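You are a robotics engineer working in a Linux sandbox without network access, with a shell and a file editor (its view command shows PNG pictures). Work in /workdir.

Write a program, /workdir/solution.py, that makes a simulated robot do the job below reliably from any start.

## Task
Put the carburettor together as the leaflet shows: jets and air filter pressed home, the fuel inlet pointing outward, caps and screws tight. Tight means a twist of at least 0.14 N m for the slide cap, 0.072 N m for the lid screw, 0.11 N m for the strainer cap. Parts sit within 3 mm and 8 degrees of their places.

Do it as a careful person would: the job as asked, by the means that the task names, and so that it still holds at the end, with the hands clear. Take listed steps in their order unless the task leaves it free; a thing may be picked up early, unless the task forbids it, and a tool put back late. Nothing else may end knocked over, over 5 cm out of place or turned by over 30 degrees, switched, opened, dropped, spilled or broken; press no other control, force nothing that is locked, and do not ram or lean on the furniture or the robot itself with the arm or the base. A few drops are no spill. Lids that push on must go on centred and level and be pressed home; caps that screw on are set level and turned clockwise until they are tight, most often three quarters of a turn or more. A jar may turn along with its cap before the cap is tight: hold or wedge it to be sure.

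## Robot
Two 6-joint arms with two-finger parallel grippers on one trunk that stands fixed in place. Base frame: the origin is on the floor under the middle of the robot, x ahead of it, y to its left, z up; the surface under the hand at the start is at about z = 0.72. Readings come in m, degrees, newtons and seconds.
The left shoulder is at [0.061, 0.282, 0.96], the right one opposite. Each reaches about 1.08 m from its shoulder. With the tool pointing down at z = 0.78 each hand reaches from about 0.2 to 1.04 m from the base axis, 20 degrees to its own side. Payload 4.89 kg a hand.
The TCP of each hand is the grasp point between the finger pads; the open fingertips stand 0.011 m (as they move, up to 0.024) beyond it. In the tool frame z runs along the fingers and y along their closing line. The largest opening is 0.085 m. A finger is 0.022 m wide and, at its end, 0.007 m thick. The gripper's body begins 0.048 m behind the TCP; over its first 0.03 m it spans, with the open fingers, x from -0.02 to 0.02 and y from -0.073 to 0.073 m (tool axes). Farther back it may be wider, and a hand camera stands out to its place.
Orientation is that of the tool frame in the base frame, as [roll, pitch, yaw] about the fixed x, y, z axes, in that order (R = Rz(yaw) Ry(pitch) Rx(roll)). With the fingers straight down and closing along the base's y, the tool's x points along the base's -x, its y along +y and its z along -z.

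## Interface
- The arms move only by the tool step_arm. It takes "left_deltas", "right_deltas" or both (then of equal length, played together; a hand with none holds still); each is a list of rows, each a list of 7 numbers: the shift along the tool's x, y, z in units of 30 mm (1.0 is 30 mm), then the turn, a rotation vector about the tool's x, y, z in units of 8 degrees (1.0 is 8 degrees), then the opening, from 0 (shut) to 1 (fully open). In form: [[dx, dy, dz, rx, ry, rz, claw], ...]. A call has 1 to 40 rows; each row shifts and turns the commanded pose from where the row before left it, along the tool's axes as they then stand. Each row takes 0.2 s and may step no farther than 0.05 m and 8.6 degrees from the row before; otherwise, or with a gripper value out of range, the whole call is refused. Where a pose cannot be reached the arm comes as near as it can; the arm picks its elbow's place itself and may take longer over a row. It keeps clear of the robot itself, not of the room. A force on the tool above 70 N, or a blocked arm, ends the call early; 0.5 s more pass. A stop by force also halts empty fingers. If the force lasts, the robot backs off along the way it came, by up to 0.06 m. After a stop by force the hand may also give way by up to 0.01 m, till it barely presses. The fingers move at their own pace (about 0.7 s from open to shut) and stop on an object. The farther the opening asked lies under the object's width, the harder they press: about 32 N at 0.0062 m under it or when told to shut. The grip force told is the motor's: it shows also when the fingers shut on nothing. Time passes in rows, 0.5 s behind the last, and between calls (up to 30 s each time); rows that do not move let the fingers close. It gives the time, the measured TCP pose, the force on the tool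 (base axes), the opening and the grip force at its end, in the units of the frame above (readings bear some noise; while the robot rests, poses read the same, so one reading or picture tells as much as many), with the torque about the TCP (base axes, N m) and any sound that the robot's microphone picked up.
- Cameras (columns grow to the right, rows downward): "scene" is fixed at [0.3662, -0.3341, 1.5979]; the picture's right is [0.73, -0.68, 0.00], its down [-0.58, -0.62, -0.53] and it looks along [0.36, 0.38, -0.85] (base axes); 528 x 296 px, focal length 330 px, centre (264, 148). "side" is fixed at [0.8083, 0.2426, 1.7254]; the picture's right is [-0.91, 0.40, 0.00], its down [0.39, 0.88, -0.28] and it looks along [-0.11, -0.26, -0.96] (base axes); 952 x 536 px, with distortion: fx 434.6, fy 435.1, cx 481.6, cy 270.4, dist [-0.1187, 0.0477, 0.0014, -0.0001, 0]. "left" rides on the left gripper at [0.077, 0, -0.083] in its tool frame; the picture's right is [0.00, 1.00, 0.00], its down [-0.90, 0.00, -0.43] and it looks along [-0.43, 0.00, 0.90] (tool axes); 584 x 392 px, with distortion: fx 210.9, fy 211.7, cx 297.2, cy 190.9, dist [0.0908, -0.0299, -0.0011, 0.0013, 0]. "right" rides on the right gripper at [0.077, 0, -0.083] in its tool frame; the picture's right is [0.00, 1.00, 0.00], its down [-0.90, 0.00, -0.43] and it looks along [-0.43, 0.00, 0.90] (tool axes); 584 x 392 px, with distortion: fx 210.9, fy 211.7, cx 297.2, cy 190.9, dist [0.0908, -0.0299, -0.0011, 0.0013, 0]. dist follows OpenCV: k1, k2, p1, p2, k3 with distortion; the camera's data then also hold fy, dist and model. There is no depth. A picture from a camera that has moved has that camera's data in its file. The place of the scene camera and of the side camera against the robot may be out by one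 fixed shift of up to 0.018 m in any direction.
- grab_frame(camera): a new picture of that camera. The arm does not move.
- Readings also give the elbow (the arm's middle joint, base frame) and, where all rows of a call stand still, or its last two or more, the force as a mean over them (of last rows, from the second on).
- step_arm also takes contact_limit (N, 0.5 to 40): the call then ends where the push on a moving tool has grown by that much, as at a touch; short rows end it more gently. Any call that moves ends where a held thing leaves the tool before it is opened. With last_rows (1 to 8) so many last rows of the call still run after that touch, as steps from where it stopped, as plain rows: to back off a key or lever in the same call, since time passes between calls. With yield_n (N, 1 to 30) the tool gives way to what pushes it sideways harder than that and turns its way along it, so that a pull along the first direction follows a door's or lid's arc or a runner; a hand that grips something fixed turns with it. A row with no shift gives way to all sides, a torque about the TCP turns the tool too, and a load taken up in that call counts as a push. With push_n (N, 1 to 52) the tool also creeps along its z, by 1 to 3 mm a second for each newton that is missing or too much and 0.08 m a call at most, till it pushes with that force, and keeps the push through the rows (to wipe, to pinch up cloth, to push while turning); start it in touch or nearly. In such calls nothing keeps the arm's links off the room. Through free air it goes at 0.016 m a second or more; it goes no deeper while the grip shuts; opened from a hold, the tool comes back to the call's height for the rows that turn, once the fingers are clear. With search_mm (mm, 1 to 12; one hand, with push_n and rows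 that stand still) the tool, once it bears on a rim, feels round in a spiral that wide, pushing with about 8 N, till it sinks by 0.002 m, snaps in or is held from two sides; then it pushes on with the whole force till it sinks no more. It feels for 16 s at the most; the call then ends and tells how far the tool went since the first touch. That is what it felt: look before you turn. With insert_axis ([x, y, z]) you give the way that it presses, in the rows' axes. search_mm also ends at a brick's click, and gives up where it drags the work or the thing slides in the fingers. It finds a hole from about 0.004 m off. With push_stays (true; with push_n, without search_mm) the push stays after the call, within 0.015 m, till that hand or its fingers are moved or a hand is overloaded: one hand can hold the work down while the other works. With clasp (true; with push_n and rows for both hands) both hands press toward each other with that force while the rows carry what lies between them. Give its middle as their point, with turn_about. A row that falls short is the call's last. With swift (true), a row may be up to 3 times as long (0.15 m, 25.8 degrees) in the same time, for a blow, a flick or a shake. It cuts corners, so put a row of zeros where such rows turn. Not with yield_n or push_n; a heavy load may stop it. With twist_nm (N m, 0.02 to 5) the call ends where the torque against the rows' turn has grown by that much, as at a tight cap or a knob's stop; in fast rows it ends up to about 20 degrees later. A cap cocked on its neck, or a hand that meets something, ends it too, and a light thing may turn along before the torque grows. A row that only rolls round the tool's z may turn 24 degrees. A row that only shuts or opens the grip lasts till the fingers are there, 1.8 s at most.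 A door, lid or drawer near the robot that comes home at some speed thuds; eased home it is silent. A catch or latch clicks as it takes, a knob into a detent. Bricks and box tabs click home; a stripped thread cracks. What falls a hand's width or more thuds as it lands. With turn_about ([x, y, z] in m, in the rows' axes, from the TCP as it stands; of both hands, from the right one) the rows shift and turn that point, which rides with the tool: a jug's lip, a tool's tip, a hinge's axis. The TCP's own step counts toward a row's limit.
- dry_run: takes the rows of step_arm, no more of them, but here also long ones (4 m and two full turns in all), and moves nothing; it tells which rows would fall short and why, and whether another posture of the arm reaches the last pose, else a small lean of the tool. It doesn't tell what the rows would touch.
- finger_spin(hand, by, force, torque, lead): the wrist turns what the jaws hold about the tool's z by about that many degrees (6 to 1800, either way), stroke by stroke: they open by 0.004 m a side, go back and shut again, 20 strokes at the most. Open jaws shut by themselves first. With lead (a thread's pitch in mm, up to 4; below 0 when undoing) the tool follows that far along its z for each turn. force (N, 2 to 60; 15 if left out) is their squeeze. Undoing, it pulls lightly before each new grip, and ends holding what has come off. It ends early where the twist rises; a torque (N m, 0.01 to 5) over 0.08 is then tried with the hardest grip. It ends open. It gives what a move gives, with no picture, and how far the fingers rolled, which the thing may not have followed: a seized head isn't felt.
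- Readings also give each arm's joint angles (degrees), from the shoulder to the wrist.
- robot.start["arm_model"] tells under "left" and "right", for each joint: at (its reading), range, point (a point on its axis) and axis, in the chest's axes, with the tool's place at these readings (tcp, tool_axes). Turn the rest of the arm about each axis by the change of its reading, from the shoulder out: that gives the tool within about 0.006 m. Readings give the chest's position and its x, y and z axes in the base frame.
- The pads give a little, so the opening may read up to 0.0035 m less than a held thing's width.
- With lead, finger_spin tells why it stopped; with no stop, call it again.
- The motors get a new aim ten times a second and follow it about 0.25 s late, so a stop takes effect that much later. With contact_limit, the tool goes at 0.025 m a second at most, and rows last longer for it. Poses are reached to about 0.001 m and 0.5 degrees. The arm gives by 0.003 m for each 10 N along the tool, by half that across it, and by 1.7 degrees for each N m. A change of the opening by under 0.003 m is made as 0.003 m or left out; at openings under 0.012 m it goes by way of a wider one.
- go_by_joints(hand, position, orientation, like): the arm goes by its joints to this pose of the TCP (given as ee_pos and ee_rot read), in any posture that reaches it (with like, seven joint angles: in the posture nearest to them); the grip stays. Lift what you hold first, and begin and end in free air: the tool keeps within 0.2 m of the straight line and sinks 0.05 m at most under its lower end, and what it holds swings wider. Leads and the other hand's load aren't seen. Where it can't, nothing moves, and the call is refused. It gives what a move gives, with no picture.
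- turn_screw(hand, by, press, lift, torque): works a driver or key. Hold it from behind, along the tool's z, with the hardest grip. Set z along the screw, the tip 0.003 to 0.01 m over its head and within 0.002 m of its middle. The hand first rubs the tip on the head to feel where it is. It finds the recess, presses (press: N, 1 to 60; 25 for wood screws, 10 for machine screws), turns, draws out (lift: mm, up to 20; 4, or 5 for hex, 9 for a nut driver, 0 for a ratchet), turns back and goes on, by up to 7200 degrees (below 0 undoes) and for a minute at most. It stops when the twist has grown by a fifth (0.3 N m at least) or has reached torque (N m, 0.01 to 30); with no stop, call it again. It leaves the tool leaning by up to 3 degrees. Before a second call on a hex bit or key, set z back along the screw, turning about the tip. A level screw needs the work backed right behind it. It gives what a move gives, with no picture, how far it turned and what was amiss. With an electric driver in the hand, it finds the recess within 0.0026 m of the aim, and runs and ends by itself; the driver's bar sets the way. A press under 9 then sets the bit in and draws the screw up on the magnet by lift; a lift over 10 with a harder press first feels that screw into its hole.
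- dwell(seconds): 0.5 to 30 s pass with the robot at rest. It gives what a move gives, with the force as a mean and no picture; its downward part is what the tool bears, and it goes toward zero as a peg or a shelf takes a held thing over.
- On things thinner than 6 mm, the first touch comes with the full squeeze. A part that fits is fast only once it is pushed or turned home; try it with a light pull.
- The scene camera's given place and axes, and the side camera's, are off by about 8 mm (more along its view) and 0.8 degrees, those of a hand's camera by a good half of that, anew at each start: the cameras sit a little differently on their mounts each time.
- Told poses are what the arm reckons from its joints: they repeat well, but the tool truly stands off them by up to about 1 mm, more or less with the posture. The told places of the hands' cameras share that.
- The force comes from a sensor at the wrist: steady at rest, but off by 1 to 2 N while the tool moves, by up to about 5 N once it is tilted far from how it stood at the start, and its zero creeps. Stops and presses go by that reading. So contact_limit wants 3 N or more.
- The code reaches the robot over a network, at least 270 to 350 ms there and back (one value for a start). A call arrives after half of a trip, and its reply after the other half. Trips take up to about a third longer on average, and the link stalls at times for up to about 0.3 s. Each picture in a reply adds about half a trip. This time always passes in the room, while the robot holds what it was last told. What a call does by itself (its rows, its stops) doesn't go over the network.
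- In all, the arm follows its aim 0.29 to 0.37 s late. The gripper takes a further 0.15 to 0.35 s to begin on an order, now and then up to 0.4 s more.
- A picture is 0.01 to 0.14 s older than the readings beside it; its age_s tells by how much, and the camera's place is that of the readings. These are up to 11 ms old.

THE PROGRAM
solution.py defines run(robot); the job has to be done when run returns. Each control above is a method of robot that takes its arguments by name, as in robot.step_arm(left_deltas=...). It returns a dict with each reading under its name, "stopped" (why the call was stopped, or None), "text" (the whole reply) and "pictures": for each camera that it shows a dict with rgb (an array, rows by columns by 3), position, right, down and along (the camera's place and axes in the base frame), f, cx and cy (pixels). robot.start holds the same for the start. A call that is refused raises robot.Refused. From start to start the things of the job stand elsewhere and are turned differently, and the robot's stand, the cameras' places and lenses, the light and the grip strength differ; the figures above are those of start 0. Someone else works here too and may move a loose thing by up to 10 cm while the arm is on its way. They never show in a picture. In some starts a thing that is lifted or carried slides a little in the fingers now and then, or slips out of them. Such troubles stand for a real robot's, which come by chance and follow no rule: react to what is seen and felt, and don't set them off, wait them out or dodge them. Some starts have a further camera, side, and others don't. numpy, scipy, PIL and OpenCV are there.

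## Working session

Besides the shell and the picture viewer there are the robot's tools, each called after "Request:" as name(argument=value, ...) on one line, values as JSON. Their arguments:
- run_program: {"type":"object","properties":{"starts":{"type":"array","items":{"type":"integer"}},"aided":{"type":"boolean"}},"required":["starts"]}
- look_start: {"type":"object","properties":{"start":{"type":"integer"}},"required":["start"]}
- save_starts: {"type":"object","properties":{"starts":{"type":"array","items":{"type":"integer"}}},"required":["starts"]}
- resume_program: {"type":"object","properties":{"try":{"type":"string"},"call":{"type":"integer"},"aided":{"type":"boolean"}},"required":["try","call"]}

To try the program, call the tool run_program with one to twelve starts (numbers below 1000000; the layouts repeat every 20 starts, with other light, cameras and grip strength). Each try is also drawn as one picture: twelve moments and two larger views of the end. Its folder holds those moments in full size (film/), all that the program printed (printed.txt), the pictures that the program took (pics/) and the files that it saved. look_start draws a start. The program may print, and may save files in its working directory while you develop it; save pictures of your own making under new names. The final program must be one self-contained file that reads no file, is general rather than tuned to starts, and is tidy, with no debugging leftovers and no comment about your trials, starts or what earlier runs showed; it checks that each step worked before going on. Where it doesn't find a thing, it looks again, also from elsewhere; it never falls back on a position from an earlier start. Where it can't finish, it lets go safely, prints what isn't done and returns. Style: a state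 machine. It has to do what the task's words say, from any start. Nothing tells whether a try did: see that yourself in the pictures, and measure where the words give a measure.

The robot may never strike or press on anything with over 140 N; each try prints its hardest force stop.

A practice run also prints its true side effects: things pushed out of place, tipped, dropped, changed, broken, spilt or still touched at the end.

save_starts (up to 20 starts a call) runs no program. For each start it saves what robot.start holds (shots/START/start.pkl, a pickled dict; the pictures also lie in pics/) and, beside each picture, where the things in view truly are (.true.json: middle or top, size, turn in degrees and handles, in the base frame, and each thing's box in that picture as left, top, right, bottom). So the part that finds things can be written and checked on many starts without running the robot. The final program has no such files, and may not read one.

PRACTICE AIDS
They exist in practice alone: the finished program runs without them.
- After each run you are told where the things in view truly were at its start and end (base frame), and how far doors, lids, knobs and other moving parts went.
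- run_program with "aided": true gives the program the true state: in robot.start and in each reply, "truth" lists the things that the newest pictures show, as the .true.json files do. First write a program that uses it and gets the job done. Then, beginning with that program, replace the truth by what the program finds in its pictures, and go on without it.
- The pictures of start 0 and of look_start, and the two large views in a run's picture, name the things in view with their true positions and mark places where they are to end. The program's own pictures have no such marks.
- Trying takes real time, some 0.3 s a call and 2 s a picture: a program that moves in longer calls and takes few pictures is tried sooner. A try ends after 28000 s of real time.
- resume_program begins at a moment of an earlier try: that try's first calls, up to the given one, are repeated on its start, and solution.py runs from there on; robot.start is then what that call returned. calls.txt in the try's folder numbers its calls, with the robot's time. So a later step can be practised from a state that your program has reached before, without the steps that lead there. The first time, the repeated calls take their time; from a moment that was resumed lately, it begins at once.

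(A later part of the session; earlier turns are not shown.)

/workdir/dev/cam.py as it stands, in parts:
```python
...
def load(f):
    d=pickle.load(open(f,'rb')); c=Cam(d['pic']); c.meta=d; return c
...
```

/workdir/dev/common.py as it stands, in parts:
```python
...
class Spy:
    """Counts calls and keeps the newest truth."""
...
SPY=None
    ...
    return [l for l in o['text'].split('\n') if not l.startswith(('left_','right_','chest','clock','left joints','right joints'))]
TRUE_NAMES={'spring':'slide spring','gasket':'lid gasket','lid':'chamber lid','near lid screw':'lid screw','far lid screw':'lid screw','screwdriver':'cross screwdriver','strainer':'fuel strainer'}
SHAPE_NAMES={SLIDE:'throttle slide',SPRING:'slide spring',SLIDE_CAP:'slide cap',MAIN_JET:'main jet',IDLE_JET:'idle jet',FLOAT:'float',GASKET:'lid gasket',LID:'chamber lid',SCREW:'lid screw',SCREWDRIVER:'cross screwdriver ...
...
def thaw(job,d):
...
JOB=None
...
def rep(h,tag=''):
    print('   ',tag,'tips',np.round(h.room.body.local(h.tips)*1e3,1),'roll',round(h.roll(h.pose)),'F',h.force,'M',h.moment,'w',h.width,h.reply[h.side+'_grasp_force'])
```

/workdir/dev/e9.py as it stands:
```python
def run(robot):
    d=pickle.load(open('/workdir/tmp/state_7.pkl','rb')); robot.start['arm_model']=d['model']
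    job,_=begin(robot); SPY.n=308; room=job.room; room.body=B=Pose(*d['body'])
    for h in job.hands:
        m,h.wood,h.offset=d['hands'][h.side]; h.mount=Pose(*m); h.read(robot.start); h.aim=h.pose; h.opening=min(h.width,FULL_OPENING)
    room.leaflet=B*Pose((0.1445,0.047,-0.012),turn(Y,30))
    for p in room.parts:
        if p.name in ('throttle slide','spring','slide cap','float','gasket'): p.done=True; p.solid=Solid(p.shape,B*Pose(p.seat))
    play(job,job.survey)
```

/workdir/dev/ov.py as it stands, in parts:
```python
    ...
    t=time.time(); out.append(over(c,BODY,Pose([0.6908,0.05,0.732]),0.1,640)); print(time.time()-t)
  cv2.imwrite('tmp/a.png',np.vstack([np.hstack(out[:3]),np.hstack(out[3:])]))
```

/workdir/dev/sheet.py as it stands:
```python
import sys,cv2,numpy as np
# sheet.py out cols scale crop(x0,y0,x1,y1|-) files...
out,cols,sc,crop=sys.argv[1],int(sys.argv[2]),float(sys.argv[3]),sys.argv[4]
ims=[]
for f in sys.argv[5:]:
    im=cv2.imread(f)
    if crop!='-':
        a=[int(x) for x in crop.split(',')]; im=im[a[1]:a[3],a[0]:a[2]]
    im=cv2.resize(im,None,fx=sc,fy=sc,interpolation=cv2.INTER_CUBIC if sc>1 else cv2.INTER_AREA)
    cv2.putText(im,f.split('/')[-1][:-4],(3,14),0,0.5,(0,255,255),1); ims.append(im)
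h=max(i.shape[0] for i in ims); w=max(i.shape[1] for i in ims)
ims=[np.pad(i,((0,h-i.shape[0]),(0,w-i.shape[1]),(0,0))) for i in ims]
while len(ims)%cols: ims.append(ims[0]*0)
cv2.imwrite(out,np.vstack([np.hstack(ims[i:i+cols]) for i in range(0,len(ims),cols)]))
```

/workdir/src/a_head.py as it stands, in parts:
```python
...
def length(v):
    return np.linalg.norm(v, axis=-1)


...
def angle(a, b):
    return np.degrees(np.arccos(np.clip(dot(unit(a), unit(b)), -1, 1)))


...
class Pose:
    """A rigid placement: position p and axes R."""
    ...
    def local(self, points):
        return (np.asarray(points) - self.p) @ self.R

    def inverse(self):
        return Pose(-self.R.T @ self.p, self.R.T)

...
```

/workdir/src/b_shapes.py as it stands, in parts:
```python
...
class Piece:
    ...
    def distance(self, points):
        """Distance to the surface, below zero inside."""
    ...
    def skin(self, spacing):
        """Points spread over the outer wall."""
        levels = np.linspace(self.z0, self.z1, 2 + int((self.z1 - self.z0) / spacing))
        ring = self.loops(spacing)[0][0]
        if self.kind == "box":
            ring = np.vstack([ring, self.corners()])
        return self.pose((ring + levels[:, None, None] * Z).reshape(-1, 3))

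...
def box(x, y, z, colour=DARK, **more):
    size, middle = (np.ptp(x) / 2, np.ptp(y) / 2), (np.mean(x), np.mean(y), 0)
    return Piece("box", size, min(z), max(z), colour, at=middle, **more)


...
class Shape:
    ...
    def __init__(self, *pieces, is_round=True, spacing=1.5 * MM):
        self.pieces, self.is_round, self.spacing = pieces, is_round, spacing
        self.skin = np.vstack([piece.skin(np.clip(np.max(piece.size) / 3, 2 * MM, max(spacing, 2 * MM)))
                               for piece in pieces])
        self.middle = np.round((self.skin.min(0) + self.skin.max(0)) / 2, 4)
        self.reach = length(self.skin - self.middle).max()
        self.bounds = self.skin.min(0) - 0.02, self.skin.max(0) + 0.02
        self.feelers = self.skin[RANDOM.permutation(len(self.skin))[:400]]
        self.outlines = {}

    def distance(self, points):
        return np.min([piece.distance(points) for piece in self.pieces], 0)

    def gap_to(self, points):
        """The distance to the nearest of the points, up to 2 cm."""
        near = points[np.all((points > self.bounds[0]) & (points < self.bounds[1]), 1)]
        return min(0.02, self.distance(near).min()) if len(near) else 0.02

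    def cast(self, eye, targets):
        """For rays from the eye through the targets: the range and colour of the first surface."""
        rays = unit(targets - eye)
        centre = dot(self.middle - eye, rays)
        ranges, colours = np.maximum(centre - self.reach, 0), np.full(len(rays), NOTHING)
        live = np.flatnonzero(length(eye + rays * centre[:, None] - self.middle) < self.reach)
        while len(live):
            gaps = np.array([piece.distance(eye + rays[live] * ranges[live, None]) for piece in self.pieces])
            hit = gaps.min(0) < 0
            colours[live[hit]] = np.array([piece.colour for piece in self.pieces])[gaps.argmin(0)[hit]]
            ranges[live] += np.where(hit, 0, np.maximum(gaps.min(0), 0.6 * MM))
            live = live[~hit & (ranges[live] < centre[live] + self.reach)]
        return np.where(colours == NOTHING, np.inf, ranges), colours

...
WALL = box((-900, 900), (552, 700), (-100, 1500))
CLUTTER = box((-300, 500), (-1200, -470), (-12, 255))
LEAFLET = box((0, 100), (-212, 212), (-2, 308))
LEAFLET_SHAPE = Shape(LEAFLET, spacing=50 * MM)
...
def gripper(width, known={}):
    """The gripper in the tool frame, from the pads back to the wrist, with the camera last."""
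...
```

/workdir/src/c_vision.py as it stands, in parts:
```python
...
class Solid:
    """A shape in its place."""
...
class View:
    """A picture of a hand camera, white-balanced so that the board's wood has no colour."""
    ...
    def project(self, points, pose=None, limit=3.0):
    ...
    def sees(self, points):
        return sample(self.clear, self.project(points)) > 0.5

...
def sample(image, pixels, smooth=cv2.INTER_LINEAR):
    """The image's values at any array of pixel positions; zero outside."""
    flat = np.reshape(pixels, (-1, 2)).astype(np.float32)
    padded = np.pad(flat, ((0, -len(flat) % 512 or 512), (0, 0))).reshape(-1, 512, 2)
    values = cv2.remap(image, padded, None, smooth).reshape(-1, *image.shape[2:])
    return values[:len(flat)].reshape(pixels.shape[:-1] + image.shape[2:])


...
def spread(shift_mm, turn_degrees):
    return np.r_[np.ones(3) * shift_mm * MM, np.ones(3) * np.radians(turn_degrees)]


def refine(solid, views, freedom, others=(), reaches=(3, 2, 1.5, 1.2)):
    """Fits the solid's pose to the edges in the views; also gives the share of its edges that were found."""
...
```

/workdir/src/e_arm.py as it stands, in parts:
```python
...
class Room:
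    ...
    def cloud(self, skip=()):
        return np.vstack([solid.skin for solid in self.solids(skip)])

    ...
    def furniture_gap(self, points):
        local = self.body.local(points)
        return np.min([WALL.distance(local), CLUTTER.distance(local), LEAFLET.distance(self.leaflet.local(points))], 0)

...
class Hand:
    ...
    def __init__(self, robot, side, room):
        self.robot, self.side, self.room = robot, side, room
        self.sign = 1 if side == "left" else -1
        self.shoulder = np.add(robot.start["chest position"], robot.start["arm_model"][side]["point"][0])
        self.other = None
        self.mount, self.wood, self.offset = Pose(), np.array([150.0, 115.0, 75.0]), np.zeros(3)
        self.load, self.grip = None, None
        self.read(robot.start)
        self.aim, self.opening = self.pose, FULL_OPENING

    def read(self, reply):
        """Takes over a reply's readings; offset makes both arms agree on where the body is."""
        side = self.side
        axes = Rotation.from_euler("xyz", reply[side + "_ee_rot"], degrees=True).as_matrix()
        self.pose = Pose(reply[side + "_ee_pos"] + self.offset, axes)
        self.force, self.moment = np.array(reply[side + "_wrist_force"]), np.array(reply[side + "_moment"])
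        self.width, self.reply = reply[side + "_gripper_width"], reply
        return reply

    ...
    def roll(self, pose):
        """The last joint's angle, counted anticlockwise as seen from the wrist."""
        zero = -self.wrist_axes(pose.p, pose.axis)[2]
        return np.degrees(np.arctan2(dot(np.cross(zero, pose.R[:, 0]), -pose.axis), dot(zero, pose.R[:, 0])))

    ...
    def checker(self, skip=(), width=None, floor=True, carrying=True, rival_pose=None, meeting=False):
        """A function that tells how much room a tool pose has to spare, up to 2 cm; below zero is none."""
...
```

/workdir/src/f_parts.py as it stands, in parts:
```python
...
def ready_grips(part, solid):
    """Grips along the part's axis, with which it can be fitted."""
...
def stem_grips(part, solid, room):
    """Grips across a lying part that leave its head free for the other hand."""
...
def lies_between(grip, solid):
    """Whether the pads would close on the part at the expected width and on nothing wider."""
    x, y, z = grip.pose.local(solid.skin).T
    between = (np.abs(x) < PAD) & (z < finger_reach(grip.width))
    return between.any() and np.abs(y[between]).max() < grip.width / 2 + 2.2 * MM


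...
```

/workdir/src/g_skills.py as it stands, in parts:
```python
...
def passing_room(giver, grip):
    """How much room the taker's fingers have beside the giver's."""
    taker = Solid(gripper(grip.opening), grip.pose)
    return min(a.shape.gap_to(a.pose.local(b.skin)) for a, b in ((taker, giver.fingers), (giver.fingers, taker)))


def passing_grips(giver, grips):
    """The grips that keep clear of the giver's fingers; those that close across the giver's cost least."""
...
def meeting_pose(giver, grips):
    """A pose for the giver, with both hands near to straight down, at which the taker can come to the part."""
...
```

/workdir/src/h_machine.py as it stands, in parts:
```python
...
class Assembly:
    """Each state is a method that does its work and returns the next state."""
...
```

```bash
cd /workdir && sed -i 's/ranges, colours = np.maximum(centre - self.reach, 0), /ranges, colours = np.maximum(centre - self.reach, 0.01), /' src/b_shapes.py && cat > dev/dv.py <<'E'
import sys,pickle,glob,json,time,builtins
import numpy as np
for _f in sorted(glob.glob('/workdir/src/[a-y]_*.py'))+['/workdir/dev/common.py']: exec(compile(open(_f).read(),_f,'exec'))
print=builtins.print
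def note(*a,views=None,solid=None): print('  ',*map(fmt,a))
def shot_truth(s):
    th={}
    for f in glob.glob(f'/workdir/shots/{s%20}/pics/*.true.json'):
        for t in json.load(open(f))['things']: th.setdefault(t['name'],{})[tuple(t['centre'])]=t
    return {k:list(v.values()) for k,v in th.items()}
def shot_body(s):
    g=shot_truth(s)['lid gasket'][0]['centre']; return Pose([g[0]-.05,g[1]-.225,.732])
def show(im,name='tmp/a.png'): cv2.imwrite('/workdir/'+name,im)
def tile(ims,cols):
    h=max(i.shape[0] for i in ims); w=max(i.shape[1] for i in ims)
    ims=[np.pad(i,((0,h-i.shape[0]),(0,w-i.shape[1]),(0,0))) for i in ims]
    while len(ims)%cols: ims.append(ims[0]*0)
    return np.vstack([np.hstack(ims[i:i+cols]) for i in range(0,len(ims),cols)])
def unpack(d):
    told=Pose(*d['told']); rgb=d['rgb'] if 'rgb' in d else cv2.imdecode(d['png'],1)
    pic=dict(rgb=rgb,position=told.p,right=told.R[:,0],down=told.R[:,1],along=told.R[:,2],f=d['focal'][0],fy=d['focal'][1],cx=d['centre'][0],cy=d['centre'][1],dist=d['lens'])
    return View(pic,told.inverse()*Pose(*d['pose']),d['wood'],Pose(*d['tool']),d['width'])
def load_view(f): return unpack(pickle.load(open(f,'rb')))
def load_run(s,run='014'):
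    d=pickle.load(open(f'/workdir/runs/{run}_start{s}/state.pkl','rb'))
    return Pose(*d['body']),[load_view(f) for f in sorted(glob.glob(f'/workdir/runs/{run}_start{s}/survey_*.pkl'))]
def near_views(views,p,n=4):
    p=np.array(p); return sorted([v for v in views if v.sees(p[None])[0]],key=lambda v:length(v.pose.p-p))[:n]
class Fake:
    """A robot that goes wherever it is told."""
    Refused=ValueError
    def __init__(s,d):
        s.poses={k:Pose(e['pose'][0]-e['offset'],e['pose'][1]) for k,e in d['hands'].items()}; s.w={k:e['width'] for k,e in d['hands'].items()}
        s.start=dict(s.reply(),arm_model=d['model']); s.start['chest position']=[0,0,.96]
    def reply(s):
        o=dict(stopped=None,text='')
        for k,p in s.poses.items():
            o.update({k+'_ee_pos':p.p,k+'_ee_rot':Rotation.from_matrix(p.R).as_euler('xyz',degrees=True),k+'_wrist_force':[0,0,0],k+'_moment':[0,0,0],k+'_gripper_width':s.w[k],k+'_grasp_force':0})
        return o
    def step_arm(s,**k):
        for side in s.poses:
            for r in k.get(side+'_deltas',[]):
                s.poses[side]=s.poses[side]*Pose(np.array(r[:3])*.03,Rotation.from_rotvec(np.array(r[3:6])*8,degrees=True).as_matrix())
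                if r[6]>0: s.w[side]=r[6]*.085
        return s.reply()
def offline(f):
    d=pickle.load(open('/workdir/runs/'+f+'.pkl','rb')); n=d if 'job' in d else None; d=d.get('job',d)
    global SPY,JOB
    r=Fake(d); SPY=Spy(r); JOB=Assembly(r); thaw(JOB,d)
    if n:
        shape=[k for k,v in SHAPE_NAMES.items() if v==n['shape']][0]
        return JOB,[unpack(v) for v in n['views']],Solid(shape,Pose(*n['pose']))
    return JOB
E
cat > tmp/t3.py <<'E'
exec(open('dev/dv.py').read())
job=offline('018_start7/c0375'); R,L=job.hands; part=job.part; room=job.room
print(room.body.local(part.solid.middle))
G=sorted(stem_grips(part,part.solid,room),key=lambda g:g.cost)
for g in G[:6]: print(g.cost,angle(g.pose.axis,-Z),lies_between(g,part.solid),[R.checker([part],g.width+s,floor=False)(g.pose) for s in (.012,.005)])
job=offline('018_start7/c0384'); R,L=job.hands; part=job.part; room=job.room
print(R.load.pose.p,R.load.pose.axis)
G=list(ready_grips(part,R.held))
for g in G: g.opening=g.width+.009
print([(round(passing_room(R,g)*1e3,1),lies_between(g,R.held)) for g in G])
E
python3 tmp/t3.py
```

```text
[-0.0495 -0.2499  0.005 ]
0.3135719976942425 0.00011459347208369784 True [-1.0, -1.0]
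0.3135719976942425 0.00011459347208369784 True [np.float64(0.0007998836275265736), np.float64(0.0007998836275265736)]
0.7959497270251873 8.000000000807386 True [-1.0, -1.0]
0.7959870787895279 8.000000000807386 True [np.float64(0.002819399182823521), np.float64(0.0060390783773102965)]
0.8166194403154334 7.955894295578719 True [-1.0, -1.0]
0.8166194403154334 7.955894295578719 True [np.float64(-0.0307160335763396), np.float64(-0.0307160335763396)]
[-0.0088 -0.      0.0238] [ 0.9944  0.     -0.1055]
[(np.float64(5.0), np.True_), (np.float64(4.7), np.True_), (np.float64(4.3), np.True_), (np.float64(4.1), np.True_), (np.float64(4.3), np.True_), (np.float64(4.1), np.True_), (np.float64(4.3), np.True_), (np.float64(4.1), np.True_), (np.float64(4.3), np.True_), (np.float64(4.1), np.True_), (np.float64(4.3), np.True_), (np.float64(4.7), np.True_), (np.float64(5.0), np.True_), (np.float64(4.7), np.True_), (np.float64(4.3), np.True_), (np.float64(4.1), np.True_), (np.float64(4.3), np.True_), (np.float64(4.1), np.True_), (np.float64(4.3), np.True_), (np.float64(4.1), np.True_), (np.float64(4.3), np.True_), (np.float64(4.1), np.True_), (np.float64(4.3), np.True_), (np.float64(4.7), np.True_)]
```

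```bash
cd /workdir && grep -h "old engine" -r shots/*/pics/*.true.json -l | head; python3 - <<'E'
import json,glob
seen=set()
for f in glob.glob('/workdir/shots/*/pics/*.true.json'):
    for t in json.load(open(f))['things']:
        if t['name'] not in seen:
            seen.add(t['name']); print(f.split('/')[3],{k:v for k,v in t.items() if k!='box'})
E
python3 dev/sheet.py tmp/a.png 3 1 - runs/014_start3/survey_right7.png runs/014_start3/survey_right6.png shots/7/pics/*scene.png shots/3/pics/*scene.png shots/12/pics/*scene.png shots/1/pics/*right.png
```

```text
shots/9/pics/000_left.true.json
shots/9/pics/000_right.true.json
shots/9/pics/000_scene.true.json
shots/9/pics/000_side.true.json
3 {'name': 'throttle slide', 'centre': [0.772, -0.037, 0.75], 'size': [0.019, 0.019, 0.036], 'yaw': 35.0, 'tilt': 0, 'foot_top_z': [0.732, 0.768]}
3 {'name': 'slide spring', 'centre': [0.789, 0.125, 0.748], 'size': [0.011, 0.011, 0.032], 'yaw': 8.0, 'tilt': 0, 'foot_top_z': [0.732, 0.764]}
3 {'name': 'float', 'centre': [0.795, 0.315, 0.749], 'size': [0.03, 0.03, 0.034], 'yaw': 116.0, 'tilt': 0, 'foot_top_z': [0.732, 0.766]}
3 {'name': 'lid gasket', 'centre': [0.74, 0.375, 0.745], 'size': [0.048, 0.073, 0.002], 'yaw': -90.0, 'tilt': 0, 'foot_top_z': [0.744, 0.745]}
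3 {'name': 'chamber lid', 'centre': [0.738, 0.529, 0.748], 'size': [0.056, 0.073, 0.032], 'yaw': 179.0, 'tilt': 0, 'foot_top_z': [0.732, 0.764]}
3 {'name': 'fuel strainer', 'centre': [0.787, 0.446, 0.742], 'size': [0.012, 0.012, 0.02], 'yaw': -94.0, 'tilt': 0, 'foot_top_z': [0.732, 0.752]}
3 {'name': 'slide cap', 'centre': [0.743, -0.214, 0.743], 'size': [0.034, 0.034, 0.022], 'yaw': 73.0, 'tilt': 0, 'foot_top_z': [0.732, 0.754]}
3 {'name': 'main jet', 'centre': [0.793, 0.005, 0.737], 'size': [0.011, 0.011, 0.037], 'yaw': -55.0, 'tilt': 84, 'foot_top_z': [0.728, 0.745]}
3 {'name': 'idle jet', 'centre': [0.833, 0.079, 0.724], 'size': [0.008, 0.008, 0.029], 'yaw': -157.0, 'tilt': 90, 'foot_top_z': [0.719, 0.729]}
3 {'name': 'air filter', 'centre': [0.669, -0.189, 0.753], 'size': [0.056, 0.056, 0.043], 'yaw': 142.0, 'tilt': 0, 'foot_top_z': [0.732, 0.775]}
3 {'name': 'lid screw', 'centre': [0.664, 0.468, 0.735], 'size': [0.009, 0.009, 0.018], 'yaw': 84.0, 'tilt': 80, 'foot_top_z': [0.728, 0.743]}
3 {'name': 'strainer cap', 'centre': [0.582, 0.37, 0.741], 'size': [0.026, 0.026, 0.019], 'yaw': -151.0, 'tilt': 0, 'foot_top_z': [0.732, 0.751]}
3 {'name': 'cross screwdriver', 'centre': [0.58, -0.085, 0.747], 'size': [0.204, 0.034, 0.031], 'yaw': -90.0, 'tilt': 0, 'foot_top_z': [0.732, 0.763], 'handles': [[0.58, -0.029, 0.747]]}
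3 {'name': 'carburettor body', 'centre': [0.69, 0.15, 0.775], 'size': [0.18, 0.144, 0.086], 'yaw': -90.0, 'tilt': 0, 'foot_top_z': [0.732, 0.818]}
3 {'name': 'carburettor board', 'centre': [0.675, 0.15, 0.739], 'size': [0.78, 0.27, 0.038], 'yaw': -90.0, 'tilt': 0, 'foot_top_z': [0.72, 0.758]}
5 {'name': 'mudguard', 'centre': [0.803, -0.499, 0.789], 'size': [0.232, 0.242, 0.137], 'yaw': -90.0, 'tilt': 0, 'foot_top_z': [0.72, 0.857]}
9 {'name': 'old engine', 'centre': [0.685, -0.706, 0.852], 'size': [0.566, 0.553, 0.263], 'yaw': -90.0, 'tilt': 0, 'foot_top_z': [0.72, 0.984]}
7 {'name': 'leaflet', 'centre': [0.881, 0.147, 0.853], 'size': [0.42, 0.193, 0.265], 'yaw': -90.0, 'tilt': 0, 'foot_top_z': [0.72, 0.985]}
```

View /workdir/tmp/a.png

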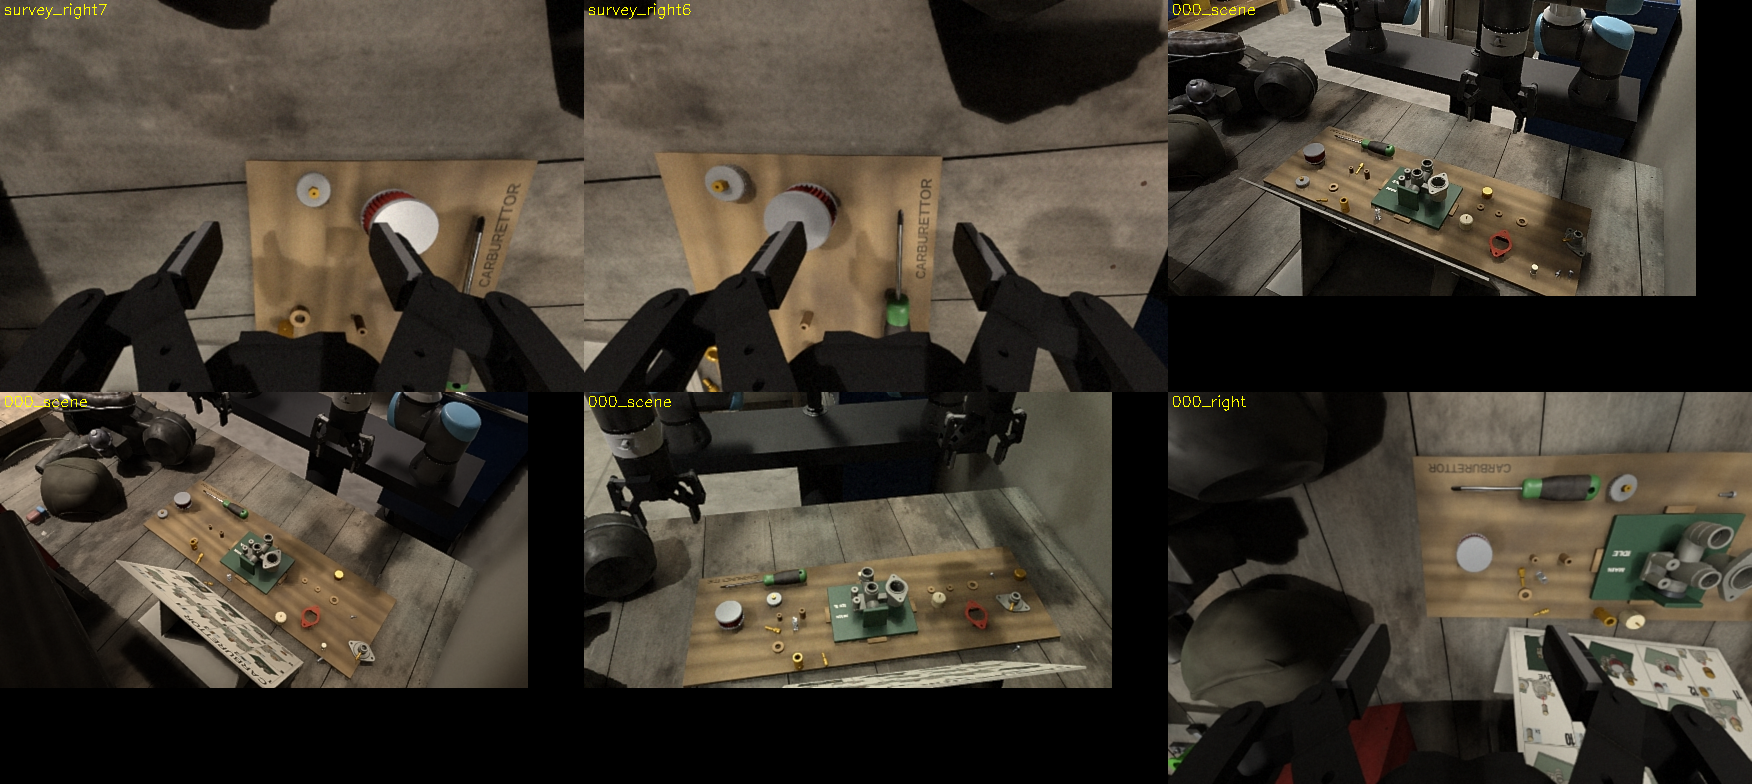

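```bash
cd /workdir && cat > tmp/t4.py <<'E'
exec(open('dev/dv.py').read())
xs,ys,zs=np.arange(-.34,.34,.01),np.arange(-.8,-.4,.01),np.arange(0.0,.3,.01)
G=np.stack(np.meshgrid(xs,ys,zs,indexing='ij'),-1)
free=np.zeros(G.shape[:3]); seen=free.copy()
for s in range(20):
    st=pickle.load(open(f'shots/{s}/start.pkl','rb')); B=shot_body(s)
    for cam,pic in st['pictures'].items():
        v=View(pic,Pose(),np.array([100.,100,100]),Pose((9,9,9)),0.08)
        g=cv2.GaussianBlur(pic['rgb'].mean(2).astype(np.float32),(0,0),1)
        tp=B(np.array([[x,y,-.012] for x in np.arange(-.3,.3,.02) for y in np.arange(-.45,.5,.02) if abs(x+.015)>.15 and x<.13 or y<-.41]))
        px=v.project(tp); val=sample(g,px); val=val[val>0]
        if len(val)<20: continue
        ref=np.median(val); px=v.project(B(G)); ok=sample(np.ones_like(g),px)>.9
        seen+=ok; free+=ok*(sample(g,px)>0.8*ref)
occ=(free<0.12*seen+0.5)&(seen>3)
H=(occ*zs).max(2)
print('     '+' '.join(f'{y*100:3.0f}' for y in ys[::2]))
for i in range(0,len(xs),3): print(f'{xs[i]*100:4.0f} '+' '.join(f'{h*100:3.0f}' for h in H[i,::2]))
E
python3 tmp/t4.py
```

```text
     -80 -78 -76 -74 -72 -70 -68 -66 -64 -62 -60 -58 -56 -54 -52 -50 -48 -46 -44 -42
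 -34   0   0   0   0   0   0   0   0   0   0   0   0   0   0   0   0   0   0   0   0
 -31   0   0   0   0   0   0   0   0   0   0   0   0   0   0   0   0   0   0   0   0
 -28   0   0   0   0   0   0   0   0   0   2   4   6   7   5   0   0   0   1   0   0
 -25   0   0   0   0   0   0   3   5   8   4   6   9  11  11  10   2   2   3   2   0
 -22  21  12  14  16  16  16  25  26  15   4   8  10  11  15  14  13   6   6   6   0
 -19  24  25  26  27   0   0   0   0   1   4   6  10  11  14  17  15  13  11   8   5
 -16  12  14  15  25  19  24  25  16  16   4   8  10  12  14  16  18  17  16   6   0
 -13  13  15  16  15  17  18  25  13  27   9  12  17  13  14  16  18  18   0   0   0
 -10  12  29  17  22  22  19  26  27  13  18  29  19  14  16  16  17   0   0   0   0
  -7  29  16  17  17  16  19  25  15  13  12  14  15  17  17   0   0   0   0   0   0
  -4  18  15  19  18   3   4   6   8  22  12  13  15   0   0   0  23   0   0   0   0
  -1  23  15   0  20   0   1   4  13   5  17  18  17  16  18  29  20  21  21   0   0
   2  24  24  25   7   9  23  24  14  15  17  10  15  27  28  17  18  21  21  27  28
   5   5  22   0   0   9  25  22  10  13  11  13  13  15  12  17  20  26  28  29  29
   8   0   0   0  22   6   9  10   9   9  10  11  13  13  16  17  24  29  29  29  29
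  11  20   0   0   3   2   4   6   7   8   8  11  12  13  15  23  27  29  28  29  29
  14  20  22   0   0   1   2   4   5   7   7   6   9  15  24  25  25  23  26   0   0
  17  19   0   0   0   0   1   2   3   4   0   7  12  15  19  21  20  16   0   0   0
  20  22  22  23  24   0   0   0   1   0   8  12  12  16  18  25   0   0  16  29  29
  23  21  22  24  25  25  24  25   2   9   8   9  13   0  20  25  26  29  21  28  25
  26  20  22  24  25  21  27  29  29   6   7   8   0  20  20  23  24  28  28  26  25
  29  21  23  23  23  24  17  18  18   0  29  29   0  17  19  21  21  23  24  22  27
  32  22  21  22  22  20  17   0  16  25  29  29   0  10  15  15  18  20  29  23  25
```

```bash
cd /workdir && python3 - <<'E'
p='src/b_shapes.py'; s=open(p).read()
s=s.replace("self.skin.min(0) - 0.02, self.skin.max(0) + 0.02","self.skin.min(0) - 0.03, self.skin.max(0) + 0.03")
s=s.replace('''up to 2 cm."""
        near''','''up to 3 cm."""
        near''').replace("return min(0.02, self.distance(near).min()) if len(near) else 0.02","return min(0.03, self.distance(near).min()) if len(near) else 0.03")
s=s.replace('''CLUTTER = box((-300, 500), (-1200, -470), (-12, 255))
''','''CLUTTER = [box((-290, -50), (-1200, -470), (-12, 195)), box((-50, 500), (-1200, -520), (-12, 135)),
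           box((-290, 500), (-1200, -600), (-12, 255))]
''')
open(p,'w').write(s)
p='src/e_arm.py'; s=open(p).read()
s=s.replace('''        return np.min([WALL.distance(local), CLUTTER.distance(local), LEAFLET.distance(self.leaflet.local(points))], 0)''',
'''        return np.minimum(np.min([piece.distance(local) for piece in (WALL, *CLUTTER)], 0),
                          LEAFLET.distance(self.leaflet.local(points)))''')
open(p,'w').write(s)
E
cat > tmp/t3.py <<'E'
exec(open('dev/dv.py').read())
job=offline('018_start7/c0384'); R,L=job.hands; part=job.part; room=job.room
t=time.time(); G=list(passing_grips(R,ready_grips(part,R.held))); print(time.time()-t)
a,b=meeting_pose(R,G); print(time.time()-t)
for h,p in ((R,a),(L,b)): print(room.body.local(p.p),p.axis,p.R[:,0],h.roll(p))
t=time.time(); sp=R.checker(); 
for k in range(20): sp(R.pose)
print((time.time()-t)/20,len(gripper(.01).skin),len(room.cloud()))
job,V,so=offline('018_start7/n0350_locate'); print(refine(so,V,spread(1,1))[1])
E
python3 tmp/t3.py
```

```text
0.05876660346984863
0.5401465892791748
[-0.14 -0.03  0.14] [-0.0935  0.6688 -0.7376] [0.0841 0.7435 0.6634] -119.02249243728139
[-0.1381  0.0131  0.1539] [-0.0935 -0.6688 -0.7376] [-0.9912 -0.0074  0.1324] 2.3807044724786444
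0.005322575569152832 2751 25464
0.717741935483871
```

```bash
cd /workdir && ls src dev tmp && wc -l src/*.py dev/*.py
```

```text
dev:
ba.py
base0.py
base1.py
cam.py
common.py
dv.py
e1.py
e2.py
e3.py
e4.py
e5.py
e6.py
e7.py
e8.py
e9.py
mk.sh
ov.py
rect.py
sheet.py

src:
a_head.py
b_shapes.py
c_vision.py
d_find.py
e_arm.py
f_parts.py
g_skills.py
h_machine.py

tmp:
a.png
a1.png
a10.png
b.png
close
conv.py
kinds.py
lay.py
leaf.png
left.png
right.png
scene.png
side.png
state_7.pkl
state_x.pkl
t.py
t2.py
t3.py
t4.py
xl.npy
xr.npy
    97 src/a_head.py
   261 src/b_shapes.py
   280 src/c_vision.py
   216 src/d_find.py
   298 src/e_arm.py
   188 src/f_parts.py
   231 src/g_skills.py
   178 src/h_machine.py
    47 dev/ba.py
    43 dev/base0.py
    60 dev/base1.py
    26 dev/cam.py
    95 dev/common.py
    53 dev/dv.py
    28 dev/e1.py
     2 dev/e2.py
    20 dev/e3.py
    11 dev/e4.py
     7 dev/e5.py
    17 dev/e6.py
    20 dev/e7.py
    14 dev/e8.py
     9 dev/e9.py
    18 dev/ov.py
    28 dev/rect.py
    14 dev/sheet.py
  2261 total
```

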